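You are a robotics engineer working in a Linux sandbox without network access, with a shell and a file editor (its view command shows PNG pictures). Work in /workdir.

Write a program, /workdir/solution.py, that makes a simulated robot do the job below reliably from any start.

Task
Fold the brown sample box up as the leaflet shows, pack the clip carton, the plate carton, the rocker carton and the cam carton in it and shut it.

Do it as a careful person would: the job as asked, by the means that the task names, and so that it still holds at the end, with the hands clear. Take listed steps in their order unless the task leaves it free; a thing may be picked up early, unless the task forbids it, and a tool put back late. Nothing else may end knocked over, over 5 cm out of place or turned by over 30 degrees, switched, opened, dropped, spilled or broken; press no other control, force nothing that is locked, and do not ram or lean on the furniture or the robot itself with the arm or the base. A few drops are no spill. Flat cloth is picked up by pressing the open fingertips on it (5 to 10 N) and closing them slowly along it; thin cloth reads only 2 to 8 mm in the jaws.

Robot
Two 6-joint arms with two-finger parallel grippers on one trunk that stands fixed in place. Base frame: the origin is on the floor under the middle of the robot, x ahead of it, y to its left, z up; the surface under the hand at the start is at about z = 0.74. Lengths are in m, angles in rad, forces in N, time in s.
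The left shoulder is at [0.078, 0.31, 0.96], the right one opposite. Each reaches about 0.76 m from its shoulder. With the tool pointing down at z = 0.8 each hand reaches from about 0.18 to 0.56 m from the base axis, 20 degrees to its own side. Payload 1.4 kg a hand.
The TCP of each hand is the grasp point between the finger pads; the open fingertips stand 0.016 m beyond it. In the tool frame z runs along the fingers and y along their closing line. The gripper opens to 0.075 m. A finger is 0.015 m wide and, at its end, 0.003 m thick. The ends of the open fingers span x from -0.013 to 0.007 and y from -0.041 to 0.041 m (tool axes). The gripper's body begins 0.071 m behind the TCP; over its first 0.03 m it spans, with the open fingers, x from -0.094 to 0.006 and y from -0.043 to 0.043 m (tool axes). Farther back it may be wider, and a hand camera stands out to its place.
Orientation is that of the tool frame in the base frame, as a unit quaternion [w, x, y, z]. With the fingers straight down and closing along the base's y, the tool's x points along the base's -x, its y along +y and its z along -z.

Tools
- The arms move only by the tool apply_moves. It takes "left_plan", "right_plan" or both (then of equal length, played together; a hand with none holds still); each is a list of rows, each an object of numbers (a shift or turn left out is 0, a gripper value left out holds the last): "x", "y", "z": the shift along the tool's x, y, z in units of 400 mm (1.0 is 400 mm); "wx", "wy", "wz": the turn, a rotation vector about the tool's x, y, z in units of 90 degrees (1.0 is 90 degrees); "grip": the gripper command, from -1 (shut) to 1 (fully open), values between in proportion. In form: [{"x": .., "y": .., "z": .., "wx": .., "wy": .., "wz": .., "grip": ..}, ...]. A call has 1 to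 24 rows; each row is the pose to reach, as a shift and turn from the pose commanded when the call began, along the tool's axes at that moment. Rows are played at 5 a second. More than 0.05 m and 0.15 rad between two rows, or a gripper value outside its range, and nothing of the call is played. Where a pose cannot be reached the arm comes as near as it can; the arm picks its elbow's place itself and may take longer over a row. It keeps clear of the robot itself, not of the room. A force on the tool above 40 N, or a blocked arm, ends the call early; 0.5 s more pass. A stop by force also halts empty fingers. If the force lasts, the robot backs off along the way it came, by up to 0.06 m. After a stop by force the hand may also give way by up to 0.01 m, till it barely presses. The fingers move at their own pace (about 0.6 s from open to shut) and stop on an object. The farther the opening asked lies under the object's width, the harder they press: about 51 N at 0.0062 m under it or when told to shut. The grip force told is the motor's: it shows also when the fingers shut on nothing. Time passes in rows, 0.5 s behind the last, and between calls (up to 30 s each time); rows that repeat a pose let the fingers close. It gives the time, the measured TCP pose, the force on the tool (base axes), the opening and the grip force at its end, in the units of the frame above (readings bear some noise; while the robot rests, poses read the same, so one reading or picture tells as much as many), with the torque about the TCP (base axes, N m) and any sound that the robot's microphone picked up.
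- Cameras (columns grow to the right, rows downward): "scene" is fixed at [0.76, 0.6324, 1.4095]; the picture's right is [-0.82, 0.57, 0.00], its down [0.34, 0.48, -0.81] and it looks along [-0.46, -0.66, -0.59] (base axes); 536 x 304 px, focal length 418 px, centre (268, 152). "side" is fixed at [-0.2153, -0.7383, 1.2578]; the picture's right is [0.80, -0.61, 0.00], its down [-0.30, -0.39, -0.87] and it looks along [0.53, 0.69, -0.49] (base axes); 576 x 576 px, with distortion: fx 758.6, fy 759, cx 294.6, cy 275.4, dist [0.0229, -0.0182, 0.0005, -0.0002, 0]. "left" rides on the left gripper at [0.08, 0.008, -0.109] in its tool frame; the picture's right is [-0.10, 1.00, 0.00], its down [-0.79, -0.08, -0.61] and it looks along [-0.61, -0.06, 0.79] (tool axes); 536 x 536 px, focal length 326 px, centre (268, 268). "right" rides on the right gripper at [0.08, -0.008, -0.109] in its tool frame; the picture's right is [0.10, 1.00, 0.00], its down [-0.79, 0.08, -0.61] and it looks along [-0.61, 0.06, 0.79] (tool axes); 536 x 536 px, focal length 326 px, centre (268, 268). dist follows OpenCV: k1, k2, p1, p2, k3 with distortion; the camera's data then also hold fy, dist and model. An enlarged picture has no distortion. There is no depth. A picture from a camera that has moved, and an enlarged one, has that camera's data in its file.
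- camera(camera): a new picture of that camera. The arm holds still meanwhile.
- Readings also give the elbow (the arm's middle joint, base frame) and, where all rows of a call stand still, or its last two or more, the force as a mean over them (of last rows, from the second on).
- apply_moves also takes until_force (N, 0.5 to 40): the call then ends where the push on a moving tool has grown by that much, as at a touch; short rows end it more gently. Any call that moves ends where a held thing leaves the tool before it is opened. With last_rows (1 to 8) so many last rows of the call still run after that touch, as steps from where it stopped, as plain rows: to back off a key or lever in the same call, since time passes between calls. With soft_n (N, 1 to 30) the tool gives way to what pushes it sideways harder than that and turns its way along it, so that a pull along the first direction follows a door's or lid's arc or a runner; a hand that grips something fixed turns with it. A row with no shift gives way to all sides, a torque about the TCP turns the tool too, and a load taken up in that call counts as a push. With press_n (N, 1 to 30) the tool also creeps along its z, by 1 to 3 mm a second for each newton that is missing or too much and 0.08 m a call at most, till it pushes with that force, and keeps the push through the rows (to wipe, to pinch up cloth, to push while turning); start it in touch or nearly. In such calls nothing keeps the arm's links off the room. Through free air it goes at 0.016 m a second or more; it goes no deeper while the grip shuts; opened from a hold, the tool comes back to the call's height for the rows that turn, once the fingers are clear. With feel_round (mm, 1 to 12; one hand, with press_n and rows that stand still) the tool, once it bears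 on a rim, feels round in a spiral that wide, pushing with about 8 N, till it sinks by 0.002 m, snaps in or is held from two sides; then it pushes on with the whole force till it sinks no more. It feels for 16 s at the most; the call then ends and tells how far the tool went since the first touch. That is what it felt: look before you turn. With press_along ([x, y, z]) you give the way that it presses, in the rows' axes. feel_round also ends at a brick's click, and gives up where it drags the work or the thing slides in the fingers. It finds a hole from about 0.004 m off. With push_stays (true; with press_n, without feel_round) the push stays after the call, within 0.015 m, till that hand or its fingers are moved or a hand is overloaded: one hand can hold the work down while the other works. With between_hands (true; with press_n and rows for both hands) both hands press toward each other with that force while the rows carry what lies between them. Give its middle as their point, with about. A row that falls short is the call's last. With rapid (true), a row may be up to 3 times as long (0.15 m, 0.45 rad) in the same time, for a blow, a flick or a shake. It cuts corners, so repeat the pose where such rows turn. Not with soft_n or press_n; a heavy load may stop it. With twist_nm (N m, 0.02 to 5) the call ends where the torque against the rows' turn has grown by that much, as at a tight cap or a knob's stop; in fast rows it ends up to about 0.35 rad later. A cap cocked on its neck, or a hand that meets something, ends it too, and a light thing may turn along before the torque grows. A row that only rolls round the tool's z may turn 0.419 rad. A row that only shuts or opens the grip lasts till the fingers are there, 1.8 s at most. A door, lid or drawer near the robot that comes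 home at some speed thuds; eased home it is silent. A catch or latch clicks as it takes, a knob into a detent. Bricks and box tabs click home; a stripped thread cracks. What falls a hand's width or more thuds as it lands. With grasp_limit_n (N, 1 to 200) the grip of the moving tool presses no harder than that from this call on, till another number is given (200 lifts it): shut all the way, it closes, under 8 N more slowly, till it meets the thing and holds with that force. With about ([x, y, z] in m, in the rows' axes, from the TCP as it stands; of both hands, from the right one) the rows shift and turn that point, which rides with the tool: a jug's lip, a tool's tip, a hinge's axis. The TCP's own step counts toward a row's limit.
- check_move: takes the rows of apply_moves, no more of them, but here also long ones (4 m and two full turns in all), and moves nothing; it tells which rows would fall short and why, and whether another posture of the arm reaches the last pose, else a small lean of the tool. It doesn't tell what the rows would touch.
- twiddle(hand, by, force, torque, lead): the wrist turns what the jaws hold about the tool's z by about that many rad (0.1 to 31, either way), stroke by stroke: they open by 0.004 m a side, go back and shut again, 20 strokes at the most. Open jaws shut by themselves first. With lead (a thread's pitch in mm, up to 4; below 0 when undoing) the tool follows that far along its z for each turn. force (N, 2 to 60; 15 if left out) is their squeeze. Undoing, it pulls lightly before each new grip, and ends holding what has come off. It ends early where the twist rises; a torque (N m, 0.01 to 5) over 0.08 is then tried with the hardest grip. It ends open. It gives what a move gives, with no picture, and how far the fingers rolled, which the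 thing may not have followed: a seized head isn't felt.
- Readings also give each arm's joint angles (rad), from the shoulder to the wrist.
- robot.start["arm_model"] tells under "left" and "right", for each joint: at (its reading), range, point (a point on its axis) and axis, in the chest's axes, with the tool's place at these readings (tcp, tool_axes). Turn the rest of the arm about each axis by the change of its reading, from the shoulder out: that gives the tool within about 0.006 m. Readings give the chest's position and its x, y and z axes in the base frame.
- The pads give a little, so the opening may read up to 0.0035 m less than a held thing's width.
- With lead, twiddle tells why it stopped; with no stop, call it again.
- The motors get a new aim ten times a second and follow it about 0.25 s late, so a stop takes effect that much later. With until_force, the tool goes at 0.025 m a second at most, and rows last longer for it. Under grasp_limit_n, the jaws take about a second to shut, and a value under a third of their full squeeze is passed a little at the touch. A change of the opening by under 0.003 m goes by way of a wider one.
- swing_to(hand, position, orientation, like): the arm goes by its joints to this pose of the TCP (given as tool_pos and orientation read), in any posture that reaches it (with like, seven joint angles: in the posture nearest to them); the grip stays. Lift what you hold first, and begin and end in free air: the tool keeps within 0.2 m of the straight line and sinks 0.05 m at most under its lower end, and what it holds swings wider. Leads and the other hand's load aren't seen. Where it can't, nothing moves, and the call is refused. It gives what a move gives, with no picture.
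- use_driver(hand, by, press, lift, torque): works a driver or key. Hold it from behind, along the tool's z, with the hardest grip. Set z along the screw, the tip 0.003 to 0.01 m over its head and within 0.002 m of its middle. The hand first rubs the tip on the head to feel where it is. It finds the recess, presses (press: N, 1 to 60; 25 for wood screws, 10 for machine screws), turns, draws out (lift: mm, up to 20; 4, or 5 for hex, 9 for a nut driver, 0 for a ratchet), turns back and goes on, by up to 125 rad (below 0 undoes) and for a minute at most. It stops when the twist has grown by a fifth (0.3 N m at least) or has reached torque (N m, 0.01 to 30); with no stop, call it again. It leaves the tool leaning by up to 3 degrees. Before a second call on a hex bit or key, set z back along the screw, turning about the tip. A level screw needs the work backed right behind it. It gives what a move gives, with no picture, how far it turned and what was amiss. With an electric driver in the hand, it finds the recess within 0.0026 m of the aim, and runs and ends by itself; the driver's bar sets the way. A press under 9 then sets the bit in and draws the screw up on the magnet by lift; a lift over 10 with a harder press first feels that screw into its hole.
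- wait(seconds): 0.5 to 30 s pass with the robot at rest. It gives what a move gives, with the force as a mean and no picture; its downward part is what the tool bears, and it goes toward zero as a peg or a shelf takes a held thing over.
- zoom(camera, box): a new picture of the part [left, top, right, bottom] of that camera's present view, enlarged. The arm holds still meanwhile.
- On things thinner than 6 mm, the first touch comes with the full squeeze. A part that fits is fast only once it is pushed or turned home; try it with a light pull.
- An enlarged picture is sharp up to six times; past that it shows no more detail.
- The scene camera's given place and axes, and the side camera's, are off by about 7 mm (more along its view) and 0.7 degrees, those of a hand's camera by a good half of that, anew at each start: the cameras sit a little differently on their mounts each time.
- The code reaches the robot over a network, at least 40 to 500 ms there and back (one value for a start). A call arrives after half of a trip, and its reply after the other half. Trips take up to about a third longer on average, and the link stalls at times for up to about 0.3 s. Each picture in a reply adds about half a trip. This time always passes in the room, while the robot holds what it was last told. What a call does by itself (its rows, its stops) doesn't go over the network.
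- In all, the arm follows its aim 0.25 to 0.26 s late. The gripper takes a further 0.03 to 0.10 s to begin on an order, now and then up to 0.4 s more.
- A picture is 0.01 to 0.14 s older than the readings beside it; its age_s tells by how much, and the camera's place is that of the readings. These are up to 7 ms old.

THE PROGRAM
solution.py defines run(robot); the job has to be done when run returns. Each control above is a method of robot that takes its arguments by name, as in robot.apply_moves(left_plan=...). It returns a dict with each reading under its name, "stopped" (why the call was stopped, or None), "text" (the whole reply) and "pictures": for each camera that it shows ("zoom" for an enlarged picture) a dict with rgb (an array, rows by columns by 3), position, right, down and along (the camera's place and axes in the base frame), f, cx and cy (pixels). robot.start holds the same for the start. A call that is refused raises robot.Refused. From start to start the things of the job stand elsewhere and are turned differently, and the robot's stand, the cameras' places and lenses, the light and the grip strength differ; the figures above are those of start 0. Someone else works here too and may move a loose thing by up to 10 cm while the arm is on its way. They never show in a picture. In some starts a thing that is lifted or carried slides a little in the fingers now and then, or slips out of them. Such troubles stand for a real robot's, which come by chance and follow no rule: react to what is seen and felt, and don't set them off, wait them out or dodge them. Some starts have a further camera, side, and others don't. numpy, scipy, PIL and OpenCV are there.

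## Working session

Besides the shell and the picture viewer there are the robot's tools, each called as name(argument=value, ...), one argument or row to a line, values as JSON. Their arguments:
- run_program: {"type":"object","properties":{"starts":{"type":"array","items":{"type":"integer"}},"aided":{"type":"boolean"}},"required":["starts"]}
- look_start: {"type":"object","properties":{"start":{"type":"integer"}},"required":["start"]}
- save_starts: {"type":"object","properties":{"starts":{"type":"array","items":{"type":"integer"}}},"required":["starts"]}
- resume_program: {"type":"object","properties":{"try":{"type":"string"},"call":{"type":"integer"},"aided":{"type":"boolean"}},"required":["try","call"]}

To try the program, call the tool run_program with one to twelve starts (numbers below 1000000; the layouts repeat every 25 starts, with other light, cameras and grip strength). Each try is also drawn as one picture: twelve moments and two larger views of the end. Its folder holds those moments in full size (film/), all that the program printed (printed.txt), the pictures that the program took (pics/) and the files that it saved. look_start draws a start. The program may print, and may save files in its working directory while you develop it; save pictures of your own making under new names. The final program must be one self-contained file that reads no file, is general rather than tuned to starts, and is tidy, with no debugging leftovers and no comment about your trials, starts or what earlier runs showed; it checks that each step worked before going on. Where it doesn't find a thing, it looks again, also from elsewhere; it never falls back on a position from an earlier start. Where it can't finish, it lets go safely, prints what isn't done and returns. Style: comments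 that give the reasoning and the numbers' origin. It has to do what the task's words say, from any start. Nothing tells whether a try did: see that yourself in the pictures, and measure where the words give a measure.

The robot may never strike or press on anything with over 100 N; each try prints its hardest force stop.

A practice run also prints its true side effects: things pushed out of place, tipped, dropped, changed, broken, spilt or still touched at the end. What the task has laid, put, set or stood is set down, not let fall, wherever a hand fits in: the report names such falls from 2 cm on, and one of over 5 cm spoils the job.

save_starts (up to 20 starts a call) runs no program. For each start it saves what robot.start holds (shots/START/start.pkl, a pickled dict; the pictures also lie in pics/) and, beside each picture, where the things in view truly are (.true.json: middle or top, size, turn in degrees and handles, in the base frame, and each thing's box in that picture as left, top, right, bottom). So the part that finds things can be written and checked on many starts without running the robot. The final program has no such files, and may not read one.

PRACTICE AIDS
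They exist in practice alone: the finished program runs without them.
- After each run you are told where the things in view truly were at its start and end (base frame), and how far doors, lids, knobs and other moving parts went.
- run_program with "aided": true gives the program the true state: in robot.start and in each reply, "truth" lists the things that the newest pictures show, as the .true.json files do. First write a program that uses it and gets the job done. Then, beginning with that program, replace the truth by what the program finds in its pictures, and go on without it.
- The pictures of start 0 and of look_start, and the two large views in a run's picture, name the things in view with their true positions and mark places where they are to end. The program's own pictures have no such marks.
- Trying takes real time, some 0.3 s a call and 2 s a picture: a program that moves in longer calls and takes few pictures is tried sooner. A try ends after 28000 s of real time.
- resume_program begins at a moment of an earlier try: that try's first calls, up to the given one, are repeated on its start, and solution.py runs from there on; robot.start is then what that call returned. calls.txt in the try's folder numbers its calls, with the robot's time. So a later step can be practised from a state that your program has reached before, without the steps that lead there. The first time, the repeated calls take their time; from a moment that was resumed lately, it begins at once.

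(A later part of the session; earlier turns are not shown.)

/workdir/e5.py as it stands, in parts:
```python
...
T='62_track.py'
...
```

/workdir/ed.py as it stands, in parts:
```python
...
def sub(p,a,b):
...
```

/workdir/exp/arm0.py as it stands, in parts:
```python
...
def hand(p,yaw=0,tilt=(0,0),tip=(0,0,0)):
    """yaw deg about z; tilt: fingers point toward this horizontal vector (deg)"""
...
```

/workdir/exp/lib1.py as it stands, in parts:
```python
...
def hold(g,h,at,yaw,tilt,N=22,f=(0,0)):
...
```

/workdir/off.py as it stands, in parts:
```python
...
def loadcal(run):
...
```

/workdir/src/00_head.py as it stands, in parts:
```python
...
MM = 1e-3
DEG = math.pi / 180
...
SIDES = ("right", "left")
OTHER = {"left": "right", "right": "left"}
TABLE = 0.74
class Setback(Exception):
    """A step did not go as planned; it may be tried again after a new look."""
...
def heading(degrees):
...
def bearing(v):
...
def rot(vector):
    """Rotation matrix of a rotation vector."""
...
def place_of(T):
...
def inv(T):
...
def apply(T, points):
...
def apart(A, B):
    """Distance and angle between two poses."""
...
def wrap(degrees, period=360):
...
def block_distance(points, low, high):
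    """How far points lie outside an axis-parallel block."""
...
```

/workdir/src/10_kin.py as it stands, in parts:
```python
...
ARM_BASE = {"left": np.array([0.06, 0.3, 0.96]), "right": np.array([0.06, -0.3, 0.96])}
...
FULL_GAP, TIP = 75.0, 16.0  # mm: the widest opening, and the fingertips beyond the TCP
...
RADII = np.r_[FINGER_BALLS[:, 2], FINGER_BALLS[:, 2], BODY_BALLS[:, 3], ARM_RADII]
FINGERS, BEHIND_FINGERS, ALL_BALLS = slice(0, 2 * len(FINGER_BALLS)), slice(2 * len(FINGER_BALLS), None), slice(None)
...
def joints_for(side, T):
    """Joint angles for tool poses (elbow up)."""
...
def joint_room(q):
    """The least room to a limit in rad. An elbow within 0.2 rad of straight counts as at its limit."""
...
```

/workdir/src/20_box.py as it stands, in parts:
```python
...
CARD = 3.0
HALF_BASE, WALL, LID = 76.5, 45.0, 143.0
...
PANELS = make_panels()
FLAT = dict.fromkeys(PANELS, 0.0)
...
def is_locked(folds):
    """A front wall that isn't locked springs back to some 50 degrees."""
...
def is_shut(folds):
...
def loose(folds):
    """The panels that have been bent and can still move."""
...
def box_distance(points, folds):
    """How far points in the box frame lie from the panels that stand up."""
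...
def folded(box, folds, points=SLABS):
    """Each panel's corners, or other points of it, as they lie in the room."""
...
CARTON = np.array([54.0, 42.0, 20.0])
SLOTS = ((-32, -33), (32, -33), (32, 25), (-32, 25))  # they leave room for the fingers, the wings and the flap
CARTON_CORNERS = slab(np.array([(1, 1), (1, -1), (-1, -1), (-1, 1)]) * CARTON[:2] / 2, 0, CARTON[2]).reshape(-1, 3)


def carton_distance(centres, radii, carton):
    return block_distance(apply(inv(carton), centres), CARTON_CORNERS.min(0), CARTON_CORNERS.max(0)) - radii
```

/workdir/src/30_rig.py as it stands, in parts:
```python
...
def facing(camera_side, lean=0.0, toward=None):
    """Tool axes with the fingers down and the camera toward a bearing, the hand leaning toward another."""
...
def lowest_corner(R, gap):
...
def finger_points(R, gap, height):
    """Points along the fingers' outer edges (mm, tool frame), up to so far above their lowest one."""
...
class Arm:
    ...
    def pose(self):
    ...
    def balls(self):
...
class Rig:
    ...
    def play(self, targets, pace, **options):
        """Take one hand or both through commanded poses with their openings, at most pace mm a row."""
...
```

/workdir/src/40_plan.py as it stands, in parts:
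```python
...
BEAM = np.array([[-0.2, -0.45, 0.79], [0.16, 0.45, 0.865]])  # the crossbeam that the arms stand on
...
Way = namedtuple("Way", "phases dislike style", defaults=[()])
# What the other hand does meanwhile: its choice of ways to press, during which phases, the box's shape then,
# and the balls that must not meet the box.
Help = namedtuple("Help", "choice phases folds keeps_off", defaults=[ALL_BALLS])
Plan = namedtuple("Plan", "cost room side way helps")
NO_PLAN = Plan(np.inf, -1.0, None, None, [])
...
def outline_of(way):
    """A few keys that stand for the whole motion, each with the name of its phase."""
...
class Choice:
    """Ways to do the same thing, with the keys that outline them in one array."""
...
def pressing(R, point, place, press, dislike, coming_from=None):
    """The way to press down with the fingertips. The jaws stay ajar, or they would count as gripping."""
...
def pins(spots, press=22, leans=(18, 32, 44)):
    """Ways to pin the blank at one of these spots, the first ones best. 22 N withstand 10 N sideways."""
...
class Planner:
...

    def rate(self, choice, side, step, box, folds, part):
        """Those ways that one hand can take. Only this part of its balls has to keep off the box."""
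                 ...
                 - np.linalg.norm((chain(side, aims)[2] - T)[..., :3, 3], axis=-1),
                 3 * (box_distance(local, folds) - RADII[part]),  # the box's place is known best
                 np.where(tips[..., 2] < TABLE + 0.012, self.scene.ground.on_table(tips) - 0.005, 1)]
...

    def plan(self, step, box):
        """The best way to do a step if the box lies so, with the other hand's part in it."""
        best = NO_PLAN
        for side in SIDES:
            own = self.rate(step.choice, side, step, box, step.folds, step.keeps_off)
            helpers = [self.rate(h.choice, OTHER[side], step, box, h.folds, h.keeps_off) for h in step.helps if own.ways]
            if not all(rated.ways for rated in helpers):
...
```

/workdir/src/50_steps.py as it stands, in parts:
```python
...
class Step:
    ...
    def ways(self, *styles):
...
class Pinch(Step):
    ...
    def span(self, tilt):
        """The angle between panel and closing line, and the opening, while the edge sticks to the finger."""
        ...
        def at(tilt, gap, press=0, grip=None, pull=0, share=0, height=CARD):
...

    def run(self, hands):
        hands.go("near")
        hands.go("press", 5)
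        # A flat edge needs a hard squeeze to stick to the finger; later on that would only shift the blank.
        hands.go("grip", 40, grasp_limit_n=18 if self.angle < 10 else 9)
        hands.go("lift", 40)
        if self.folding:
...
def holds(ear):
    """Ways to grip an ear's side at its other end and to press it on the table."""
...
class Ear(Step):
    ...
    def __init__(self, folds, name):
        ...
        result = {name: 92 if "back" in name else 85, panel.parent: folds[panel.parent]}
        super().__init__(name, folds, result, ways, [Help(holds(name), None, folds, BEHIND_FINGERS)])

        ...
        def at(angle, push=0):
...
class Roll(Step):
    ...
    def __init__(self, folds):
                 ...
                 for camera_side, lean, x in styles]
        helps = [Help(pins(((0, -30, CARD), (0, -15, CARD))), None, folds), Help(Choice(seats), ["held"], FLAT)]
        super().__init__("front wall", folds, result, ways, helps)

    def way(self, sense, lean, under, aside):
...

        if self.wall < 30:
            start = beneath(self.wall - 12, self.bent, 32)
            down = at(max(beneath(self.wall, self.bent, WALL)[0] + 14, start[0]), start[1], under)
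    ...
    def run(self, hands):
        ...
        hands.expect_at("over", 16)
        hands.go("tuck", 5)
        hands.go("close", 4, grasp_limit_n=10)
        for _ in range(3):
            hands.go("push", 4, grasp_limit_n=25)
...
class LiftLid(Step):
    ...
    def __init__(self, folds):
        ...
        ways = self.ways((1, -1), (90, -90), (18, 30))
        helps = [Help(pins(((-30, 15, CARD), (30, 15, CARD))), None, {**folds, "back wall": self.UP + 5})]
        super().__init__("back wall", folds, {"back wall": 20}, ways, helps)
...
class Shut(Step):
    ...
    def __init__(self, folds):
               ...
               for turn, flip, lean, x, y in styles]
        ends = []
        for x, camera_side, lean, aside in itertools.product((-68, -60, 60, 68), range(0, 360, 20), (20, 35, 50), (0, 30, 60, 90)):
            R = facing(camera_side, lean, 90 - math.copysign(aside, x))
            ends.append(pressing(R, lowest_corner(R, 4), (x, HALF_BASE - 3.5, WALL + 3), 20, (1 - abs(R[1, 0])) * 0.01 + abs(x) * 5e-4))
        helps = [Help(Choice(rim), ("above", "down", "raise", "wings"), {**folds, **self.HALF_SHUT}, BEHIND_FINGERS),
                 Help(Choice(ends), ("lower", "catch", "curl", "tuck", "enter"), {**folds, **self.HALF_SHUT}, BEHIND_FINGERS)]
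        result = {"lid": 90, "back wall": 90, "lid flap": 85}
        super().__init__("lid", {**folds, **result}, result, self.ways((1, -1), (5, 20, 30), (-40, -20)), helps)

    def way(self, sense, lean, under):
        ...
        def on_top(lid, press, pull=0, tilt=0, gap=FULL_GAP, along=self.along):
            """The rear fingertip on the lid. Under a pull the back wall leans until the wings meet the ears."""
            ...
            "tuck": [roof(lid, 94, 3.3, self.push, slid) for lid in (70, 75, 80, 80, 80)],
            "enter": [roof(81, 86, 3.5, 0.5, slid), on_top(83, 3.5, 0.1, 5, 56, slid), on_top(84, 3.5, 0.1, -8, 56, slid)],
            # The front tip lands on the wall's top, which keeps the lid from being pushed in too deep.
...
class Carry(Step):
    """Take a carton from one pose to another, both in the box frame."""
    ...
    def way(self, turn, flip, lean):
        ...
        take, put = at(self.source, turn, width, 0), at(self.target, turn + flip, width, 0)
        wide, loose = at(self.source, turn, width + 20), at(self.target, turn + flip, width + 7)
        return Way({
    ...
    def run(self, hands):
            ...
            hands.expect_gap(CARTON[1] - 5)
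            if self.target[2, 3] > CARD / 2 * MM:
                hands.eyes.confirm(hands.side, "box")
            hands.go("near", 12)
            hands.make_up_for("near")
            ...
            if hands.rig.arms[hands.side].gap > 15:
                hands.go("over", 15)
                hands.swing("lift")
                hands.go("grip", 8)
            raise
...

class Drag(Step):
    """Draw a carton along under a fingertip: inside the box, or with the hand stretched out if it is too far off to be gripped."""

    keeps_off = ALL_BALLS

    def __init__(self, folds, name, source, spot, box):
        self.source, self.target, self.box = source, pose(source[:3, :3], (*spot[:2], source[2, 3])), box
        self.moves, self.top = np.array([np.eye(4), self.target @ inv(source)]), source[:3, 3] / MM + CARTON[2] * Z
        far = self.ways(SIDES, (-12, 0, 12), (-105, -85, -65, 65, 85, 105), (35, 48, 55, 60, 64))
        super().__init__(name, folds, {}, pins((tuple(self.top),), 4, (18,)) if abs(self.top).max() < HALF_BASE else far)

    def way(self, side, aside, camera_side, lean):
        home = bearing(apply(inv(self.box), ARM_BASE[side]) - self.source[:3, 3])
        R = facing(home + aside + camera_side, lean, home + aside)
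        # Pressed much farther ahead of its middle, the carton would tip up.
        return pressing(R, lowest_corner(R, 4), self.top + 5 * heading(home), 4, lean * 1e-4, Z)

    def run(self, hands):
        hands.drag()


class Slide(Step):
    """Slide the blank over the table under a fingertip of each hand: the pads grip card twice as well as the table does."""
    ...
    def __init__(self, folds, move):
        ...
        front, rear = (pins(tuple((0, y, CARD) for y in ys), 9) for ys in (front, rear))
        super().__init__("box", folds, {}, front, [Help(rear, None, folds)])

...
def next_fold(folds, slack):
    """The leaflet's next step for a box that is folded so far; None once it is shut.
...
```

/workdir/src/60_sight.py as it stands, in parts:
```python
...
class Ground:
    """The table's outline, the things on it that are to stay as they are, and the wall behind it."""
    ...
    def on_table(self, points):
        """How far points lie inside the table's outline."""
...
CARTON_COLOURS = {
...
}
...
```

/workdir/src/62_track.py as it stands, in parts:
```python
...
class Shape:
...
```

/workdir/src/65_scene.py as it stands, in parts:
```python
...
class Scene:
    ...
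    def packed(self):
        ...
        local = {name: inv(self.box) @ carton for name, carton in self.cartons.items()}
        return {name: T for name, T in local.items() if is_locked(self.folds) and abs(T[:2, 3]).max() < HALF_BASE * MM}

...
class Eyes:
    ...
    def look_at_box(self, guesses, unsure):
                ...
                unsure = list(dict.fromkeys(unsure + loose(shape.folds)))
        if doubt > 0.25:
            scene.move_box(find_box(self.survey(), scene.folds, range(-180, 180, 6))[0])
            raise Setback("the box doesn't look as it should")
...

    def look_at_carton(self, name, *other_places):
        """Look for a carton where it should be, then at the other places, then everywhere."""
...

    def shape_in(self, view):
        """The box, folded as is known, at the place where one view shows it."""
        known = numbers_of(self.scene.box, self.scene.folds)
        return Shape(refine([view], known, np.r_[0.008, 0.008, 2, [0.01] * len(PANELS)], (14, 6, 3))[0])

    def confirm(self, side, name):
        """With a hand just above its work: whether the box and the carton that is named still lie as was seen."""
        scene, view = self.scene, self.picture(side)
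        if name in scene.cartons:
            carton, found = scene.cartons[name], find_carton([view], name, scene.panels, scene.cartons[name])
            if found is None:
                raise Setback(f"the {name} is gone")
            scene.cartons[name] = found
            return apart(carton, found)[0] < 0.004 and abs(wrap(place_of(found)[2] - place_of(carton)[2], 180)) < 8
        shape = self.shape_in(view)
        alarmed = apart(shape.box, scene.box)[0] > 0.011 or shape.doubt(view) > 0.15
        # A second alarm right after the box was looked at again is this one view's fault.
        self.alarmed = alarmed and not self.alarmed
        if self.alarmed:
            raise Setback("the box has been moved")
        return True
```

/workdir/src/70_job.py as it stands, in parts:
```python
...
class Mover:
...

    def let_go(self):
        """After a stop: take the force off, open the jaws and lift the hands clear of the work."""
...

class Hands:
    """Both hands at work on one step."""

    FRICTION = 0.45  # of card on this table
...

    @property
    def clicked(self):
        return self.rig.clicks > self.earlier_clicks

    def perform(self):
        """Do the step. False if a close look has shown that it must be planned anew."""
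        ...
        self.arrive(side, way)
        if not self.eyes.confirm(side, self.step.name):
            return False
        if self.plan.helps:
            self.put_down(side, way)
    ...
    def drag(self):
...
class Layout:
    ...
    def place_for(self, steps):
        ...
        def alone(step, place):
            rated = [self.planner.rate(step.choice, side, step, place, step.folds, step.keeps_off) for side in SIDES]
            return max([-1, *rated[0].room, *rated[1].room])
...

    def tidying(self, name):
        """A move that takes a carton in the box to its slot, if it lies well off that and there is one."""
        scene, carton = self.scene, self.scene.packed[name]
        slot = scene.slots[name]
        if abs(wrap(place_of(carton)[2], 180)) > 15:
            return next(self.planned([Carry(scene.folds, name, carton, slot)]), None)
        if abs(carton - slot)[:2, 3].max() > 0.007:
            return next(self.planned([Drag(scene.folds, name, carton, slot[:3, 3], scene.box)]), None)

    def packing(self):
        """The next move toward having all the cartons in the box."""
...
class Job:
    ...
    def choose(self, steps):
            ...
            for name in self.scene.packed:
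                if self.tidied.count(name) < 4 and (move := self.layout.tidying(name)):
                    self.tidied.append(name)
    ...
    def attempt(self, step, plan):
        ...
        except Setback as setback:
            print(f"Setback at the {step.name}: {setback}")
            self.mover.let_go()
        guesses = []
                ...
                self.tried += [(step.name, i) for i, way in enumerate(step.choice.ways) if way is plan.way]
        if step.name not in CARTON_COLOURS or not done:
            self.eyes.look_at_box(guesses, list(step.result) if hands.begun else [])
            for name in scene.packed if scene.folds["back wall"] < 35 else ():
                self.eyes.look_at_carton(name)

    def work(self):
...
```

```bash
cd /workdir && cp -r src old/src_v7 && cat ed.py && cat > e_tmp.py <<'E'
from ed import *
J='src/70_job.py'; S='src/50_steps.py'; C='src/65_scene.py'; P='src/40_plan.py'
span(J,'    def let_go(self):','\n\nclass Hands','''    def let_go(self, working=None):
        """After a stop: take the force off, open the jaws and lift the low hands and the working one clear."""
        def gently(arm, T, gap):
            with contextlib.suppress(Setback):
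                self.rig.play({arm.side: [(T, gap)]}, 12)

        heights = {arm: max(TABLE + 0.125, arm.pose[2, 3] + 0.06) for arm in sorted(self.arms.values(), key=lambda arm: -arm.gap)
                   if arm.pose[2, 3] < TABLE + (0.21 if arm.side == working else 0.1)}
        for arm in heights:
            gently(arm, arm.reading, arm.grip)
        # One arm may bar the other's way up, so each gets several turns.
        for arm, gap in [(arm, FULL_GAP if arm.gap > 6 else 12) for arm in heights] * 3:
            if arm.pose[2, 3] < heights[arm] - 0.025:
                gently(arm, arm.command, gap)
                gently(arm, pose(p=Z * (heights[arm] - arm.pose[2, 3])) @ arm.command, gap)
''')
sub(J,'''            print(f"Setback at the {step.name}: {setback}")
            self.mover.let_go()''','''            print(f"Setback at the {step.name}: {setback}")
            self.mover.let_go(plan.side if hands.begun else None)''')
sub(J,'''        if not self.eyes.confirm(side, self.step.name):
            return False
''','''        if self.step.name not in CARTON_COLOURS:
            self.eyes.box_from(side)
        elif not self.eyes.confirm(side, self.step.name):
            return False
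''')
sub(J,'''    def perform(self):''','''    @property
    def carton(self):
        return inv(self.frame) @ self.mover.scene.cartons[self.step.name]

    def perform(self):''')
span(C,'    def shape_in(self, view):',None,'''    def shape_in(self, view):
        """The box, folded about as is known, at the place where one view shows it."""
        folds = self.scene.folds
        give = [4 if name in loose(folds) else 0.01 for name in PANELS]
        return Shape(refine([view], numbers_of(self.scene.box, folds), np.r_[0.008, 0.008, 2, give], (14, 6, 3))[0])

    def box_from(self, side):
        """Where the box lies for a hand that is just above its work. It has to be about where it was seen before."""
        view = self.picture(side)
        shape = self.shape_in(view)
        alarmed = apart(shape.box, self.scene.box)[0] > 0.011 or shape.doubt(view) > 0.15
        # A second alarm right after the box was looked at again is this one view's fault.
        self.alarmed = alarmed and not self.alarmed
        if self.alarmed:
            raise Setback("the box has been moved")
        return self.scene.box if alarmed else shape.box

    def confirm(self, side, name):
        """Look at a carton from just above, and tell whether it lies near enough to where it was for the plan to hold."""
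        scene = self.scene
        carton, found = scene.cartons[name], find_carton([self.picture(side)], name, scene.panels, scene.cartons[name])
        if found is None:
            raise Setback(f"the {name} is gone")
        scene.cartons[name] = min(found, found @ pose(rot(Z * math.pi)), key=lambda T: apart(carton, T)[1])
        return np.less(apart(carton, scene.cartons[name]), (0.012, 12 * DEG)).all()


''')
sub(C,'''        if doubt > 0.25:
''','''        if doubt > 0.25 or spread[:2].max() > 0.004:
''')
# carry
sub(S,'''        wide, loose = at(self.source, turn, width + 20), at(self.target, turn + flip, width + 7)''',
'''        wide, loose = at(self.source, turn, width + (12 if lies_inside(self.source) else 20)), at(self.target, turn + flip, width + 7)''')
sub(S,'''    def run(self, hands):
        hands.go("down", 15)
        hands.expect_at("down", 11)''','''    def run(self, hands):
        self.source = hands.carton
        hands.revise()
        hands.go("above")
        hands.go("down", 15)
        hands.expect_at("down", 11)''')
sub(S,'''            if self.target[2, 3] > CARD / 2 * MM:
                hands.eyes.confirm(hands.side, "box")
''','''            if lies_inside(self.target):
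                hands.frame = hands.eyes.box_from(hands.side)
''')
sub(S,'''                hands.go("over", 15)
                hands.swing("lift")''','''                hands.go("over", 15)
                hands.frame = hands.mover.scene.box
                hands.swing("lift")''')
span(S,'class Drag(Step):','class Slide(Step):','''class Drag(Step):
    """Draw a carton that is too far off to be gripped nearer, under the fingertips of the outstretched hand."""

    keeps_off = ALL_BALLS

    def __init__(self, folds, name, source, spot, box):
        self.source, self.target, self.box = source, pose(source[:3, :3], (*spot[:2], source[2, 3])), box
        self.moves = np.array([np.eye(4), self.target @ inv(source)])
        super().__init__(name, folds, {}, self.ways(SIDES, (-12, 0, 12), (-105, -85, -65, 65, 85, 105), (35, 48, 55, 60, 64)))

    def way(self, side, aside, camera_side, lean):
        home = bearing(apply(inv(self.box), ARM_BASE[side]) - self.source[:3, 3])
        R = facing(home + aside + camera_side, lean, home + aside)
        return pressing(R, lowest_corner(R, 4), self.source[:3, 3] / MM + CARTON[2] * Z, 8, lean * 1e-4, Z)

    def run(self, hands):
        hands.frame = hands.frame @ pose(p=(hands.carton - self.source)[:3, 3])
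        hands.drag()


''')
sub('src/20_box.py','''def carton_distance(''','''def lies_inside(carton):
    """Whether a pose in the box frame is on the base."""
    return abs(carton[:2, 3]).max() < HALF_BASE * MM


def carton_distance(''')
sub(C,'''is_locked(self.folds) and abs(T[:2, 3]).max() < HALF_BASE * MM}''','''is_locked(self.folds) and lies_inside(T)}''')
span(J,'    def tidying(self, name):','    def packing(self):','''    def tidying(self, name):
        """A move that takes a carton in the box to its slot, if it lies well off that and there is one."""
        carton, slot = self.scene.packed[name], self.scene.slots[name]
        if abs(wrap(place_of(carton)[2], 180)) > 15 or (abs(carton - slot)[:2, 3] > SLOT_PLAY).any():
            return next(self.planned([Carry(self.scene.folds, name, carton, slot)]), None)

''')
sub('src/20_box.py','''CARTON_CORNERS =''','''SLOT_PLAY = (0.009, 0.011)  # how far off its slot a carton may lie
CARTON_CORNERS =''')
sub(J,'self.tidied.count(name) < 4','self.tidied.count(name) < 3')
sub(J,'''        if step.name not in CARTON_COLOURS or not done:
            self.eyes.look_at_box(guesses, list(step.result) if hands.begun else [])
            for name in scene.packed if scene.folds["back wall"] < 35 else ():
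                self.eyes.look_at_carton(name)
''','''        if step.name not in CARTON_COLOURS or step.name in scene.packed or not done:
            self.eyes.look_at_box(guesses, list(step.result) if hands.begun else [])
        if not is_shut(scene.folds) and (not done or step.name not in CARTON_COLOURS or len(scene.packed) == len(SLOTS)):
            self.eyes.look_inside()
''')
sub(C,'''    def look_at_carton(self''','''    def look_inside(self):
        """Bring the packed cartons up to date, if the lid leaves them in sight."""
        if self.scene.folds["back wall"] + self.scene.folds["lid"] < 110:
            for name in self.scene.packed:
                self.look_at_carton(name)

    def look_at_carton(self''')
sub(J,'''        if not is_shut(scene.folds) and (not done or step.name not in CARTON_COLOURS or len(scene.packed) == len(SLOTS)):''',
'''        if step.name not in CARTON_COLOURS or len(scene.packed) == len(SLOTS) or not done:''')
# several shapes
sub(P,'''during which phases, the box's shape then,
# and the balls that must not meet the box.
Help = namedtuple("Help", "choice phases folds keeps_off", defaults=[ALL_BALLS])''','''during which phases, the shapes that the box
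# goes through then, and the balls that must not meet the box.
Help = namedtuple("Help", "choice phases shapes keeps_off", defaults=[ALL_BALLS])''')
sub(P,'def rate(self, choice, side, step, box, folds, part):','def rate(self, choice, side, step, box, shapes, part):')
sub(P,'3 * (box_distance(local, folds) - RADII[part]),','3 * (np.min([box_distance(local, folds) for folds in shapes], 0) - RADII[part]),')
sub(P,'''        best = NO_PLAN
        for side in SIDES:
            own = self.rate(step.choice, side, step, box, step.folds, step.keeps_off)
            helpers = [self.rate(h.choice, OTHER[side], step, box, h.folds, h.keeps_off)''','''        best = NO_PLAN
        for side in SIDES if self.card_clears(step, box) else ():
            own = self.rate(step.choice, side, step, box, [step.folds], step.keeps_off)
            helpers = [self.rate(h.choice, OTHER[side], step, box, h.shapes, h.keeps_off)''')
sub(P,'''    def plan(self, step, box):''','''    def card_clears(self, step, box):
        """Whether the panels that a step raises get past the beam, which the flat blank may lie under."""
        points = [np.vstack(folded(box, folds)) for h in step.helps for folds in h.shapes]
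        return all(block_distance(own, *BEAM).min() > 0.012 for own in points)

    def plan(self, step, box):''')
sub(J,'step, place, step.folds, step.keeps_off)','step, place, [step.folds], step.keeps_off)')
sub(S,'[Help(holds(name), None, folds, BEHIND_FINGERS)]','[Help(holds(name), None, [folds], BEHIND_FINGERS)]')
sub(S,'''        helps = [Help(pins(((0, -30, CARD), (0, -15, CARD))), None, folds), Help(Choice(seats), ["held"], FLAT)]''',
'''        shapes = [folds] + [{**FLAT, "front wall": 92, "wall top": top} for top in (30, 60, 90)]
        helps = [Help(pins(((0, -30, CARD), (0, -15, CARD))), None, shapes), Help(Choice(seats), ["held"], [FLAT])]''')
sub(S,'''None, {**folds, "back wall": self.UP + 5})]''','''None, [{**folds, "back wall": up} for up in (10, 20, 30, self.UP + 5)])]''')
sub(S,'''[Help(rear, None, folds)]''','''[Help(rear, None, [folds])]''')
E
python3 e_tmp.py; grep -n "HALF_SHUT" src/50_steps.py | cut -c1-60; sed -n 1,27p src/10_kin.py; sed -n 92,112p src/10_kin.py
```

```text
"""small edit helpers"""
def sub(p,a,b):
    p='/workdir/src/'+p if '/' not in p else p; s=open(p).read(); assert s.count(a)==1,(p,s.count(a),a[:70]); open(p,'w').write(s.replace(a,b))
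def span(p,a,z,b):
    """replace from a up to (not including) z; z=None: to the end"""
    p='/workdir/src/'+p if '/' not in p else p; s=open(p).read(); assert s.count(a)==1,(p,s.count(a),a[:70]); i=s.index(a); j=len(s) if z is None else s.index(z,i+1); open(p,'w').write(s[:i]+b+s[j:])
319:    HALF_SHUT = {"back wall": 90, "lid": 54}
335:        helps = [Help(Choice(rim), ("above", "down", "ra
336:                 Help(Choice(ends), ("lower", "catch", "
402:        hands.mover.scene.folds.update(self.HALF_SHUT)
# ---------------------------------------------------------------- the arms' geometry

# Link sizes, worked out from robot.start["arm_model"]; both arms are built alike.
SHOULDER_OUT, UPPER_ARM, WRIST_LINK = 0.02, 0.264, 0.074
FOREARM, FOREARM_KINK = math.hypot(0.245, 0.06), math.atan2(0.06, 0.245)
WRIST_TO_TCP = np.array([0.044, 0.0, 0.1663])
ARM_BASE = {"left": np.array([0.06, 0.3, 0.96]), "right": np.array([0.06, -0.3, 0.96])}
JOINT_LOW = np.array([-2.583, -1.536, 0.035, -1.536, -1.536, -2.059])
JOINT_HIGH = np.array([2.583, 2.059, 3.054, 1.536, 1.536, 2.059])
STIFFNESS = np.array([80.0, 80.0, 80.0, 10.0, 10.0, 10.0])  # N m per rad that a joint is pushed off its aim
FULL_GAP, TIP = 75.0, 16.0  # mm: the widest opening, and the fingertips beyond the TCP

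# The hand as balls, in mm of the tool frame. A finger is a triangular plate: its edge on the camera's
# side (+x) is straight, the other one slopes, and it thickens on the outside. Rows: x, z, radius.
FINGER_BALLS = np.array([(6, 14, 2), (-7, 14, 2), (5, 0, 3), (-19, 0, 3), (3, -15, 5), (-13, -16, 5), (-30, -17, 5),
                         (0, -31, 8), (-21, -33, 8), (-43, -36, 8), (-4, -56, 15), (-30, -56, 15), (-56, -58, 14),
                         (-82, -66, 13)]) * MM
# Rows: x, y, z, radius. The rail plate, the motor with its plug, the knuckle, the camera and its stalk.
BODY_BALLS = np.array([(-14, 24, -80, 25), (-14, -24, -80, 25), (-74, 24, -80, 25), (-74, -24, -80, 25),
                       (-44, 0, -105, 34), (-44, 0, -138, 34), (-85, 0, -108, 18), (-44, 0, -170, 45),
                       (83, 0, -125, 25), (45, 0, -130, 15), (10, 0, -136, 15)]) * MM
# The wrist with its outstanding motor, the forearm, the elbow and the upper arm.
ARM_RADII = np.array([42, 42, 50, 42, 40, 42, 48, 55, 42, 42]) * MM
RADII = np.r_[FINGER_BALLS[:, 2], FINGER_BALLS[:, 2], BODY_BALLS[:, 3], ARM_RADII]
FINGERS, BEHIND_FINGERS, ALL_BALLS = slice(0, 2 * len(FINGER_BALLS)), slice(2 * len(FINGER_BALLS), None), slice(None)


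    return sum(-9.81 * mass * np.cross(axes, centre[..., None, :] - points)[..., 2] * (np.arange(6) < borne_by)
               for mass, centre, borne_by in zip((1.47, 0.98, 0.47, 0.4, 0.7), centres, range(2, 7)))


def balls(side, q, gap):
    """Centres of the balls (see RADII) that stand for an arm; gap is the jaws' opening in mm."""
    points, axes, T = chain(side, q)
    x, z, r = FINGER_BALLS.T
    local = np.vstack([np.c_[x, r, z], np.c_[x, -r, z], BODY_BALLS[:, :3]])
    slide = np.r_[np.ones(len(r)), -np.ones(len(r)), np.zeros(len(BODY_BALLS))][:, None] * Y
    local = local + np.asarray(gap)[..., None, None] * MM / 2 * slide
    hand = local @ np.swapaxes(T[..., :3, :3], -1, -2) + T[..., None, :3, 3]
    _, shoulder, elbow, wrist, knuckle, _ = np.moveaxis(points, -2, 0)
    straight = unit(elbow - wrist)
    forearm = math.cos(FOREARM_KINK) * straight + math.sin(FOREARM_KINK) * np.cross(axes[..., 1, :], straight)
    links = [knuckle - 0.072 * axes[..., 4, :], (wrist + knuckle) / 2 - 0.01 * axes[..., 4, :]]
    links += [wrist + length * forearm for length in (0, 0.055, 0.11, 0.16, 0.21)]
    links += [elbow + t * (shoulder - elbow) for t in (0, 0.25, 0.5)]
    return np.concatenate([hand, np.stack(links, -2)], -2)
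```

```bash
cd /workdir && cat > e_tmp.py <<'E'
from ed import *
J='src/70_job.py'; S='src/50_steps.py'; C='src/65_scene.py'; P='src/40_plan.py'
sub(P,'for h in step.helps for folds in h.shapes]','for h in step.helps for folds in h.shapes[1:]]')
sub(S,'for up in (10, 20, 30, self.UP + 5)]','for up in (0, 10, 20, 30, self.UP + 5)]')
span(S,'        ends = []\n','        result = {"lid": 90','''        ends = []
        for end, camera_side, lean, aside in itertools.product((-1, 1), range(0, 360, 15), (20, 35, 50), (0, 30, 60, 90)):
            R = facing(camera_side, lean, 90 - end * aside)
            toward_flap = ((lowest_corner(R, 4) - finger_points(R, 4, 15)) @ R[0] * end).max()
            ends.append(pressing(R, lowest_corner(R, 4), (end * 67, HALF_BASE - 3, WALL + 3), 20, toward_flap * 1e-3 + abs(R[2, 0]) * 0.01))
        shapes = [{**folds, **self.HALF_SHUT}]
        helps = [Help(Choice(rim), ("above", "down", "raise", "wings"), shapes, BEHIND_FINGERS),
                 Help(Choice(ends), ("lower", "catch", "curl", "tuck", "enter"), shapes, BEHIND_FINGERS)]
''')
sub(S,'on_top(83, 3.5, 0.1, 5, 56, slid), on_top(84, 3.5, 0.1, -8, 56, slid)]','on_top(83, 3.5, 0.1, 5, 59, slid), on_top(84, 3.5, 0.1, -8, 68, slid)]')
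E
python3 e_tmp.py; cat > t52.py <<'E'
from t40 import *
run,call=sys.argv[1].split(':'); P=load(run,int(call)); step=next_fold(P.scene.folds,dict.fromkeys(FLAT,3)); B=P.scene.box
print({k:round(v) for k,v in step.folds.items() if v>3})
for side in SIDES:
    own=P.rate(step.choice,side,step,B,[step.folds],step.keeps_off)
    print(side,len(own.ways),[len(P.rate(h.choice,OTHER[side],step,B,h.shapes,h.keeps_off).ways) for h in step.helps])
    for w in step.choice.ways[::4]:
        ks=outline_of(w); q=joints_for(side,B@np.array([k.T for _,k in ks])); c=balls(side,q,np.array([k.gap for _,k in ks]))
        d=(box_distance(apply(inv(B),c),step.folds)-RADII)[:,BEHIND_FINGERS].min(1); j=joint_room(q)
        print('  ',w.style,round(j.min(),2),ks[j.argmin()][0],round(d.min()/MM),ks[d.argmin()][0])
E
python3 t52.py 069_start154:490
```

```text
{'front wall': 51, 'wall top': 29, 'left side': 77, 'left front ear': 87, 'left back ear': 92, 'right side': 77, 'right front ear': 86, 'right back ear': 93}
right 0 [27, 21]
   (1, 5, -35, 48) -0.53 above -6 tuck
   (1, 5, -25, 20) -0.51 above -6 tuck
   (1, 15, -35, -35) -0.43 above -7 tuck
   (1, 28, -35, 48) -0.47 above -8 tuck
   (1, 28, -25, 20) -0.43 above -8 tuck
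   (-1, 5, -35, -35) -0.59 above -6 tuck
   (-1, 15, -35, 48) -0.62 above -10 tuck
   (-1, 15, -25, 20) -0.63 above -10 tuck
   (-1, 28, -35, -35) -0.7 above -12 tuck
left 0 [87, 49]
   (1, 5, -35, 48) 0.24 shut -6 tuck
   (1, 5, -25, 20) 0.04 shut -6 tuck
   (1, 15, -35, -35) -0.1 shut -5 tuck
   (1, 28, -35, 48) 0.6 shut -8 tuck
   (1, 28, -25, 20) 0.53 shut -8 tuck
   (-1, 5, -35, -35) -0.95 above -6 tuck
   (-1, 15, -35, 48) -1.07 over -5 tuck
   (-1, 15, -25, 20) -1.07 over -5 tuck
   (-1, 28, -35, -35) -1.03 tuck -8 tuck
```

```bash
cd /workdir && python3 lg.py '069*' 'Roll' 'over|tuck|close' | grep -v "look\|=>" | cut -c1-110 | head -50; cat t23.py
```

```text
===== runs/069_start150
#419 Roll front wall l13 cam -163 lean 44>133 x-49 | cam -140 lean 32>-90 x3 cam 130 lean 0>-180 x62 
    over: err 2,4,4 gap 52/50 sq 0 F -3,0,7 {Lside: 79, front wall: 93, Lfront ear: 104, wall top: 48, Rfront 
    tuck: err 2,4,11 gap 50/50 sq 2 F -3,3,9 {Lside: 81, Rside: 81, Lfront ear: 107, Rfront ear: 107, inner wa
    close: err 1,0,18 gap 37/37 sq 1 F -6,4,20 
  NOTE heard: click, click
===== runs/069_start151
#353 Roll front wall l12 cam -163 lean 44>133 x-49 | cam -140 lean 32>-90 x3 cam 130 lean 0>-180 x62 
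    over: err 2,3,2 gap 52/50 sq 1 F 1,2,4 {Lside: 78, front wall: 93, Lfront ear: 102, wall top: 42, Rfront e
    tuck: err 2,3,10 gap 50/50 sq 2 F -1,2,8 {Lside: 80, Lfront ear: 106, wall top: 44, Rfront ear: 106, inner
    close: err 2,0,17 gap 38/37 sq 1 F -5,2,16 
  NOTE heard: click, click
===== runs/069_start152
#364 Roll front wall l7 cam -163 lean 44>133 x-49 | cam -134 lean 18>-30 x-0 cam 130 lean 0>-180 x62 
    over: err 1,1,10 gap 50/50 sq 1 F -2,3,7 {front wall: 90, wall top: 41, Rfront ear: 95, inner wall: 15, Lf
    tuck: err 1,1,4 gap 50/50 sq 1 F -1,0,5 {front wall: 87, Rside: 82, Lside: 82, wall top: 47, Rfront ear: 9
    close: err 0,1,-1 gap 38/37 sq 2 F 1,-4,2 
  NOTE heard: click, click
===== runs/069_start154
#436 Roll front wall l7 cam -163 lean 44>133 x-49 | cam -134 lean 18>-30 x-0 cam 130 lean 0>-180 x62 
    over: err 1,6,10 gap 52/50 sq 1 F -6,3,9 {Rfront ear: 95, wall top: 39, front wall: 90, Lfront ear: 95} 
    tuck: err 1,9,23 gap 49/50 sq 1 F -8,10,17 {Rfront ear: 93, inner wall: 13, wall top: 43, front wall: 88} 
    close: err 2,8,36 gap 37/37 sq 0 F -11,9,25 
  SETBACK shut the front wall is not in the jaws
===== runs/069_start156
#404 Roll front wall l13 cam -163 lean 44>133 x-49 | cam -137 lean 32>-60 x6 cam 130 lean 0>-180 x62 
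    over: err 2,1,7 gap 50/50 sq 1 F -1,1,6 {Rfront ear: 99, inner wall: 20, wall top: 42, front wall: 92, Lfr
    tuck: err 2,1,4 gap 50/50 sq 1 F 0,2,7 {Rfront ear: 97, Rside: 82, inner wall: 53, Lside: 82} 
    close: err 2,5,-3 gap 37/37 sq 3 F -1,2,7 
  NOTE heard: click, click
===== runs/069_start159
#473 Roll front wall l15 cam -163 lean 44>133 x-49 | cam -140 lean 32>-90 x3 cam 130 lean 0>-180 x62 
    over: err 2,3,5 gap 50/50 sq 1 F -1,2,6 {Rside: 79, Rfront ear: 107, Lside: 79, front wall: 93, wall top: 
    tuck: err 1,5,10 gap 50/50 sq 1 F -4,5,11 {Rside: 82, Rfront ear: 110, Lside: 82, wall top: 53, inner wall
    close: err 3,2,18 gap 37/37 sq 0 F -6,5,18 
  NOTE heard: click, click
===== runs/069_start162
#375 Roll front wall l16 cam -163 lean 44>133 x-49 | cam -140 lean 32>-90 x3 cam 130 lean 0>-180 x62 
    over: err 2,2,4 gap 52/50 sq 1 F -3,1,6 {inner wall: 15, wall top: 51, front wall: 94, Rfront ear: 109, Lf
    tuck: err 2,4,9 gap 52/50 sq 1 F -4,3,10 {inner wall: 32, wall top: 55, Rfront ear: 112, Lfront ear: 113, 
    close: err 2,0,19 gap 38/37 sq 0 F -8,5,20 
  NOTE heard: click, click
===== runs/069_start166
#392 Roll front wall l10 cam -163 lean 44>133 x-49 | cam -179 lean 18>-60 x-3 cam 130 lean 0>-180 x62 
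    over: err 1,4,1 gap 52/50 sq 1 F 2,2,4 {Rfront ear: 106, front wall: 93, inner wall: 15, wall top: 51, Lfr
    tuck: err 2,6,7 gap 52/50 sq 1 F -2,3,9 {Rside: 82, Lside: 82, inner wall: 45, wall top: 46} 
    close: err 2,2,17 gap 38/37 sq 0 F -8,6,22 
  NOTE heard: click, click
  NOTE stopped in row 1 (Rhand): the arm was blocked; the commanded pose is now the measured one
  SETBACK held stopped in row 1 (Rhand): the arm was blocked; the commanded pose is now the measured
"""dry run of the whole job's planning"""
from off import *
def describe(w):
    R=list(w.phases.values())[1][0].T; return f'cam {bearing(R[:,0]):.0f} lean {math.acos(-R[2,2]*.99999)/DEG:.0f}'
for run in sys.argv[1:]:
    run=[r for r in SURVEYS if r.endswith('start'+run)][0]
    job,views,D=loadcal(run); sc=job.scene; T=views[-1].truth; t0=time.time()
    sc.cartons={n:on_table(*T[n]['centre'][:2],T[n]['yaw']) for n in CARTON_COLOURS}
    sc.ground=Ground(views[:26],sc.box,folded(sc.box,FLAT)+[apply(c,CARTON_CORNERS) for c in sc.cartons.values()])
    out=[f'## {run} {place_of(sc.box).round(2)}']
    for i in range(50):
        t=time.time()
        steps=agenda(sc.folds,job.slack)
        try: m=job.choose(steps) if steps else None
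        except Setback as e: out.append('SETBACK '+str(e)); break
        if m is None: break
        step,plan=m; sc.folds.update(step.result); x=''
        if step.name=='box': sc.move_box(sc.box@step.moves[-1]); x='(%.2f %.2f %.0f)'%tuple(place_of(sc.box))
        elif step.name in sc.cartons: sc.cartons[step.name]=sc.box@step.target; x='IN' if step.name in sc.packed else '(%.2f %.2f)'%tuple(place_of(sc.cartons[step.name])[:2])
        n=type(step).__name__
        out.append(f"{n if n in('Slide','Shift','Drag','Roll','Shut','LiftLid') else ''}{'' if n in('Slide','Shift','Roll','Shut','LiftLid') else step.name[:4] if 'carton' in step.name else ''.join(w[0] for w in step.name.split())}{x}:{plan.side[0]}{plan.room/MM:.0f}"+(f'[{time.time()-t:.0f}s]' if time.time()-t>3 else ''))
    print(*out,f'total {time.time()-t0:.0f}s',flush=True)
```

```bash
cd /workdir && cat > e_tmp.py <<'E'
from ed import *
S='src/50_steps.py'
sub(S,'        if self.wall < 30:\n','        if self.wall < 30 or self.bent < 50:\n')
sub(S,'''        super().__init__("front wall", folds, result, ways, helps)''','''        super().__init__("front wall", {**folds, **dict.fromkeys(self.sprung, 0)}, result, ways, helps)''')
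sub(S,'''        hands.go("tuck", 5)
''','''        hands.go("tuck", 5)
        hands.expect_at("tuck", 21)
''')
E
python3 e_tmp.py; python3 t40.py 069_start154:490 069_start154:436 069_start150:648 069_start151:751 069_start152:711 069_start156:789 069_start159:845 069_start162:744 | grep -v "^    \|^$" | cut -c1-200; (timeout 560 python3 t23.py 4 5 6 9 12 > v/a.txt 2>&1 &) ; timeout 560 python3 t23.py 16 18 21 22 | cut -c1-700; sleep 20; cut -c1-700 v/a.txt
```

```text
Roll front wall left 15 cam -163 lean 44>133 x-49 y147 | cam -140 lean 32>-90 x3 y-33 cam 130 lean 0>-180 x62 y74
Roll front wall left 12 cam -163 lean 44>133 x-49 y198 | cam -140 lean 32>-90 x3 y-33 cam 130 lean 0>-180 x62 y74
LiftLid back wall None -1000
Shut lid right 14 cam 160 lean 48>-132 x-20 y-256 | cam 180 lean 55>90 x76 y61 cam 170 lean 50>90 x72 y83
Shut lid right 22 cam 160 lean 48>-132 x-20 y-258 | cam 155 lean 45>65 x80 y43 cam 140 lean 50>60 x76 y79
Shut lid right 15 cam 160 lean 48>-132 x-20 y-256 | cam 180 lean 55>90 x76 y61 cam 102 lean 50>60 x71 y79
Shut lid right 26 cam 160 lean 48>-132 x-20 y-254 | cam 155 lean 55>65 x81 y45 cam 140 lean 50>60 x76 y79
Shut lid right 22 cam 160 lean 48>-132 x-20 y-255 | cam 180 lean 55>90 x76 y61 cam 140 lean 50>60 x76 y79
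## 054_start16 [  0.31  -0.09 -59.99] plat(0.48 0.22):l21[5s] cam (0.24 -0.50):r10 Slide(0.40 -0.00 -60):l33 rs:r30 rs:r32 rs:r32 rs:r35 ls:r20 ls:r18 ls:r18 ls:r28 Shift(0.38 0.03 -20):l46[26s] lbe:r19 rbe:r14 lfe:l24 rfe:l23 iw:l33 Shift(0.38 -0.09 -40):r46[9s] Roll:l14 Shift(0.48 0.06 -40):l48[4s] rlw:r33 rlw:r40 rlw:r46 llw:r6 llw:r10 llw:r18 lf:r34 lf:r39 lf:r40 Shift(0.40 -0.06 -40):l48[9s] LiftLid:r18 platIN:l29 clipIN:l22 cam IN:r15 Dragrock(0.47 0.09):r5 rockIN:l24 Shift(0.32 -0.00 -0):r32 Shut:r16 total 74s
## 054_start18 [  0.27  -0.16 -73.06] rock(0.50 0.24):l32[12s] cam (0.24 -0.50):r18 Slide(0.34 -0.06 -70):l20 rs:r35 rs:r37 rs:r41 rs:r50 ls:r24 ls:r28 ls:r31 ls:r42 clip(0.59 0.24):l21[53s] plat(0.59 0.13):l13 rock(0.51 0.27):l22 Shift(0.40 0.06 -20):r33 lbe:r23 rbe:r23 lfe:l35 rfe:l33 iw:l31 Shift(0.36 -0.03 -30):r43[20s] Roll:l15 Shift(0.44 0.09 -30):l34[10s] rlw:r30 rlw:r37 rlw:r43 llw:r30 llw:r36 llw:r44 lf:r22 lf:r27 lf:r31 Shift(0.34 -0.03 -20):l34[15s] LiftLid:r12 platIN:l29 rockIN:l17 clipIN:l14 cam IN:r17 Shift(0.38 0.03 0):r43[3s] Shut:r14 total 138s
## 054_start21 [ 0.39 -0.22 15.55] clip(0.44 0.28):l14[28s] plat(0.57 0.24):l26 cam (0.33 0.21):l16 Slide(0.42 -0.00 30):l32 rs:l29 rs:l31 rs:l34 rs:l30 ls:l32 ls:l32 ls:l13 ls:l26 lbe:r19 rbe:r22 Shift(0.42 -0.09 0):r43[52s] lfe:l31 rfe:l26 iw:l30 Roll:l7 rlw:r22 rlw:r26 rlw:r33 llw:r22 llw:r14 Shift(0.36 -0.03 -10):r31[16s] llw:r16 lf:r20 lf:r21 lf:r22 LiftLid:r13 cam IN:l13 clipIN:l13 platIN:l24 Dragrock(0.53 0.18):l7 rockIN:l13 Shift(0.38 -0.03 -0):r36[8s] Shut:r22 total 127s
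## 053_start22 [  0.26  -0.2  -36.51] rock(0.51 0.27):l22[6s] cam (0.26 -0.50):r13 Slide(0.36 -0.00 -20):l25 rs:r12 rs:r14 rs:r18 rs:r36 ls:r19 ls:r19 ls:r20 ls:r28 lbe:r23 rbe:r11 lfe:l25 plat(0.56 0.10):l28[13s] Shift(0.40 0.06 -20):l31 rfe:l31 iw:l31 Shift(0.36 -0.03 -30):l36[8s] Roll:l15 plat(0.51 0.18):l22[5s] Shift(0.43 0.07 -30):l41 plat(0.29 -0.32):l13 Shift(0.46 0.12 -30):l46 rlw:r28 rlw:r37 rlw:r43 llw:r21 llw:r25 llw:r26 lf:r28 lf:r32 lf:r36 Shift(0.38 -0.00 -30):l44[8s] LiftLid:r18 clipIN:r10 rockIN:l18 platIN:r8 cam IN:r13 Shift(0.36 -0.00 -0):r31 Shut:r15 total 64s
## 054_start4 [  0.41  -0.09 -24.56] rock(0.33 -0.50):r13[5s] Slide(0.44 -0.12 -40):l30 rs:r41 rs:r43 rs:r46 rs:r50 ls:r21 ls:r25 ls:r25 ls:r37 Shift(0.38 -0.06 -10):r45[22s] lbe:r23 rbe:r23 lfe:l26 rfe:l33 Shift(0.40 -0.09 -30):r45[5s] iw:l44 Roll:l15 Shift(0.46 -0.06 -30):r44[5s] rlw:r33 rlw:r41 rlw:r47 llw:r8 llw:r14 llw:r20 lf:r25 lf:r28 lf:r30 Shift(0.38 -0.09 -20):r44[7s] LiftLid:r12 platIN:l13 cam IN:l13 rockIN:r16 SETBACK out of reach: clip carton total 63s
## 054_start5 [  0.43  -0.08 -69.56] rs:r12 rs:r13 rs:r14 rs:r33 ls:r33 ls:r37 ls:r37 ls:r50 plat(0.42 -0.50):r13[40s] Shift(0.38 -0.06 -10):r47 lbe:r23 rbe:r23 lfe:l26 rfe:l33 Shift(0.40 -0.12 -20):r47[7s] iw:r12 Roll:l15 Shift(0.42 -0.09 -20):r47[5s] rlw:r21 rlw:r26 rlw:r32 llw:r11 llw:r17 llw:r18 lf:r33 lf:r37 lf:r37 LiftLid:r12 clipIN:l13 cam IN:l47 platIN:r20 Dragrock(0.50 0.10):l15 rockIN:r22 Shift(0.36 -0.06 0):r47[8s] Shut:r22 total 79s
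## 054_start6 [ 0.47 -0.23 -4.1 ] rs:r15 rs:r14 rs:r11 Shift(0.40 -0.21 -30):r43[36s] rs:r34 ls:r53 ls:r53 ls:r24 ls:r31 plat(0.38 0.19):l49[99s] cam (0.41 0.28):l26 Shift(0.40 -0.12 -0):r42 lbe:r23 rbe:r23 lfe:l33 rfe:l26 iw:r36 Roll:l15 clip(0.32 0.28):l20[11s] rock(0.45 -0.50):r13 Shift(0.52 0.09 -30):l32 rlw:r37 rlw:r36 rlw:r30 llw:r22 llw:r34 llw:r34 lf:r31 lf:r31 lf:r23 Shift(0.46 0.03 20):l46[15s] LiftLid:r23 platIN:l43 cam IN:l14 clipIN:l13 rockIN:r20 Shut:r20 total 182s
## 054_start9 [  0.52  -0.03 -51.92] rs:r25 rs:r25 rs:r20 rs:r13 clip(0.33 -0.38):r13[17s] Shift(0.38 -0.03 -20):l37 ls:r23 ls:r34 ls:r25 ls:r30 lbe:r21 rbe:r21 lfe:l26 rfe:l25 iw:l35 clip(0.33 -0.41):r17[5s] Shift(0.40 -0.06 -20):r48 Roll:l15 Shift(0.44 -0.00 -20):r48[7s] rlw:r43 rlw:r48 rlw:r48 llw:r21 llw:r25 llw:r25 lf:r33 lf:r37 lf:r37 Shift(0.34 -0.03 0):r47[9s] LiftLid:r20 rockIN:l24 clipIN:r13 Dragplat(0.48 0.15):l8 platIN:l21 Dragcam (0.57 0.24):l14[6s] cam IN:l17 Shut:r16 total 65s
```

```bash
cd /workdir && ls shots | tr '\n' ' '; ls shots/4 shots/4/pics | head -20; cat > t53.py <<'E'
from off import *
import json
for s in range(25):
    C={}
    for f in glob.glob(f'shots/{s}/pics/*.true.json'):
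        d=json.load(open(f)); d=d if isinstance(d,list) else d.get('things',d)
        for t in d:
            if t['name'] in CARTON_COLOURS: C[t['name']]=np.array(t.get('centre',t.get('middle',t.get('top')))[:2])
    far=[(n[:4],p.round(2).tolist(),round(min(np.linalg.norm(p-b[:2]) for b in ARM_BASE.values()),3)) for n,p in C.items()]
    print(s,len(C),*[f'{n} {p} {r}' for n,p,r in far if r>.6])
E
python3 t53.py
```

```text
0 1 10 11 12 13 14 15 16 17 18 19 2 20 21 22 23 24 3 4 5 6 7 8 9 shots/4:
pics
start.pkl

shots/4/pics:
000_left.json
000_left.png
000_left.true.json
000_right.json
000_right.png
000_right.true.json
000_scene.json
000_scene.png
000_scene.true.json
000_side.json
000_side.png
000_side.true.json
0 4
1 4 rock [0.61, -0.04] 0.608
2 4
3 4 clip [0.61, -0.01] 0.625
4 4 clip [0.74, -0.04] 0.729 plat [0.61, 0.02] 0.616 cam  [0.65, 0.16] 0.61
5 4 clip [0.64, 0.02] 0.649 rock [0.71, 0.22] 0.652
6 4
7 4
8 4
9 4 plat [0.7, 0.14] 0.658
10 4 plat [0.69, 0.07] 0.67
11 4
12 4
13 4
14 4 clip [0.69, 0.12] 0.658 rock [0.63, -0.03] 0.636
15 4 rock [0.63, 0.09] 0.608
16 4 rock [0.65, -0.03] 0.652
17 4 clip [0.67, -0.09] 0.646 rock [0.7, 0.08] 0.679
18 4
19 4
20 4 clip [0.67, 0.06] 0.651
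21 4 rock [0.68, 0.02] 0.68
22 4
23 4
24 4
```

```bash
cd /workdir && cat > e_tmp.py <<'E'
from ed import *
S='src/50_steps.py'
sub(S,'(35, 48, 55, 60, 64)))','(35, 48, 55, 60, 64), (0, 8)))')
sub(S,'def way(self, side, aside, camera_side, lean):','def way(self, side, aside, camera_side, lean, ahead):')
sub(S,'''        return pressing(R, lowest_corner(R, 4), self.source[:3, 3] / MM + CARTON[2] * Z, 8, lean * 1e-4, Z)''',
'''        # Pressed much farther ahead of its middle, the carton would tip up.
        spot = self.source[:3, 3] / MM + CARTON[2] * Z + ahead * heading(home)
        return pressing(R, lowest_corner(R, 4), spot, 8, lean * 1e-4 + ahead * 2e-3, Z)''')
E
python3 e_tmp.py; cat > t54.py <<'E'
from off import *
job,views,D=loadcal('054_start4'); sc=job.scene; T=views[-1].truth
n='clip carton'; sc.cartons={n:on_table(*T[n]['centre'][:2],T[n]['yaw'])}
sc.ground=Ground(views[:26],sc.box,folded(sc.box,FLAT)+[apply(on_table(*T[n]['centre'][:2],T[n]['yaw']),CARTON_CORNERS) for n in CARTON_COLOURS])
for spot in [(.55,-.1),(.55,.1),(.6,0),(.5,0)]:
    st=Drag(sc.folds,n,inv(sc.box)@sc.cartons[n],apply(inv(sc.box),(*spot,TABLE)),sc.box)
    for side in SIDES:
        r=job.planner.rate(st.choice,side,st,sc.box,[st.folds],ALL_BALLS); print(spot,side,[(w.style[1:],round(x/MM)) for w,x in zip(r.ways[:4],r.room)])
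E
python3 t54.py; timeout 500 python3 t23.py 4 | cut -c330-700
```

```text
(0.55, -0.1) right []
(0.55, -0.1) left []
(0.55, 0.1) right []
(0.55, 0.1) left []
(0.6, 0) right []
(0.6, 0) left []
(0.5, 0) right []
(0.5, 0) left []
 lf:r25 lf:r28 lf:r30 Shift(0.38 -0.09 -20):r44[5s] LiftLid:r12 platIN:l13 cam IN:l13 rockIN:r16 SETBACK out of reach: clip carton total 58s
```

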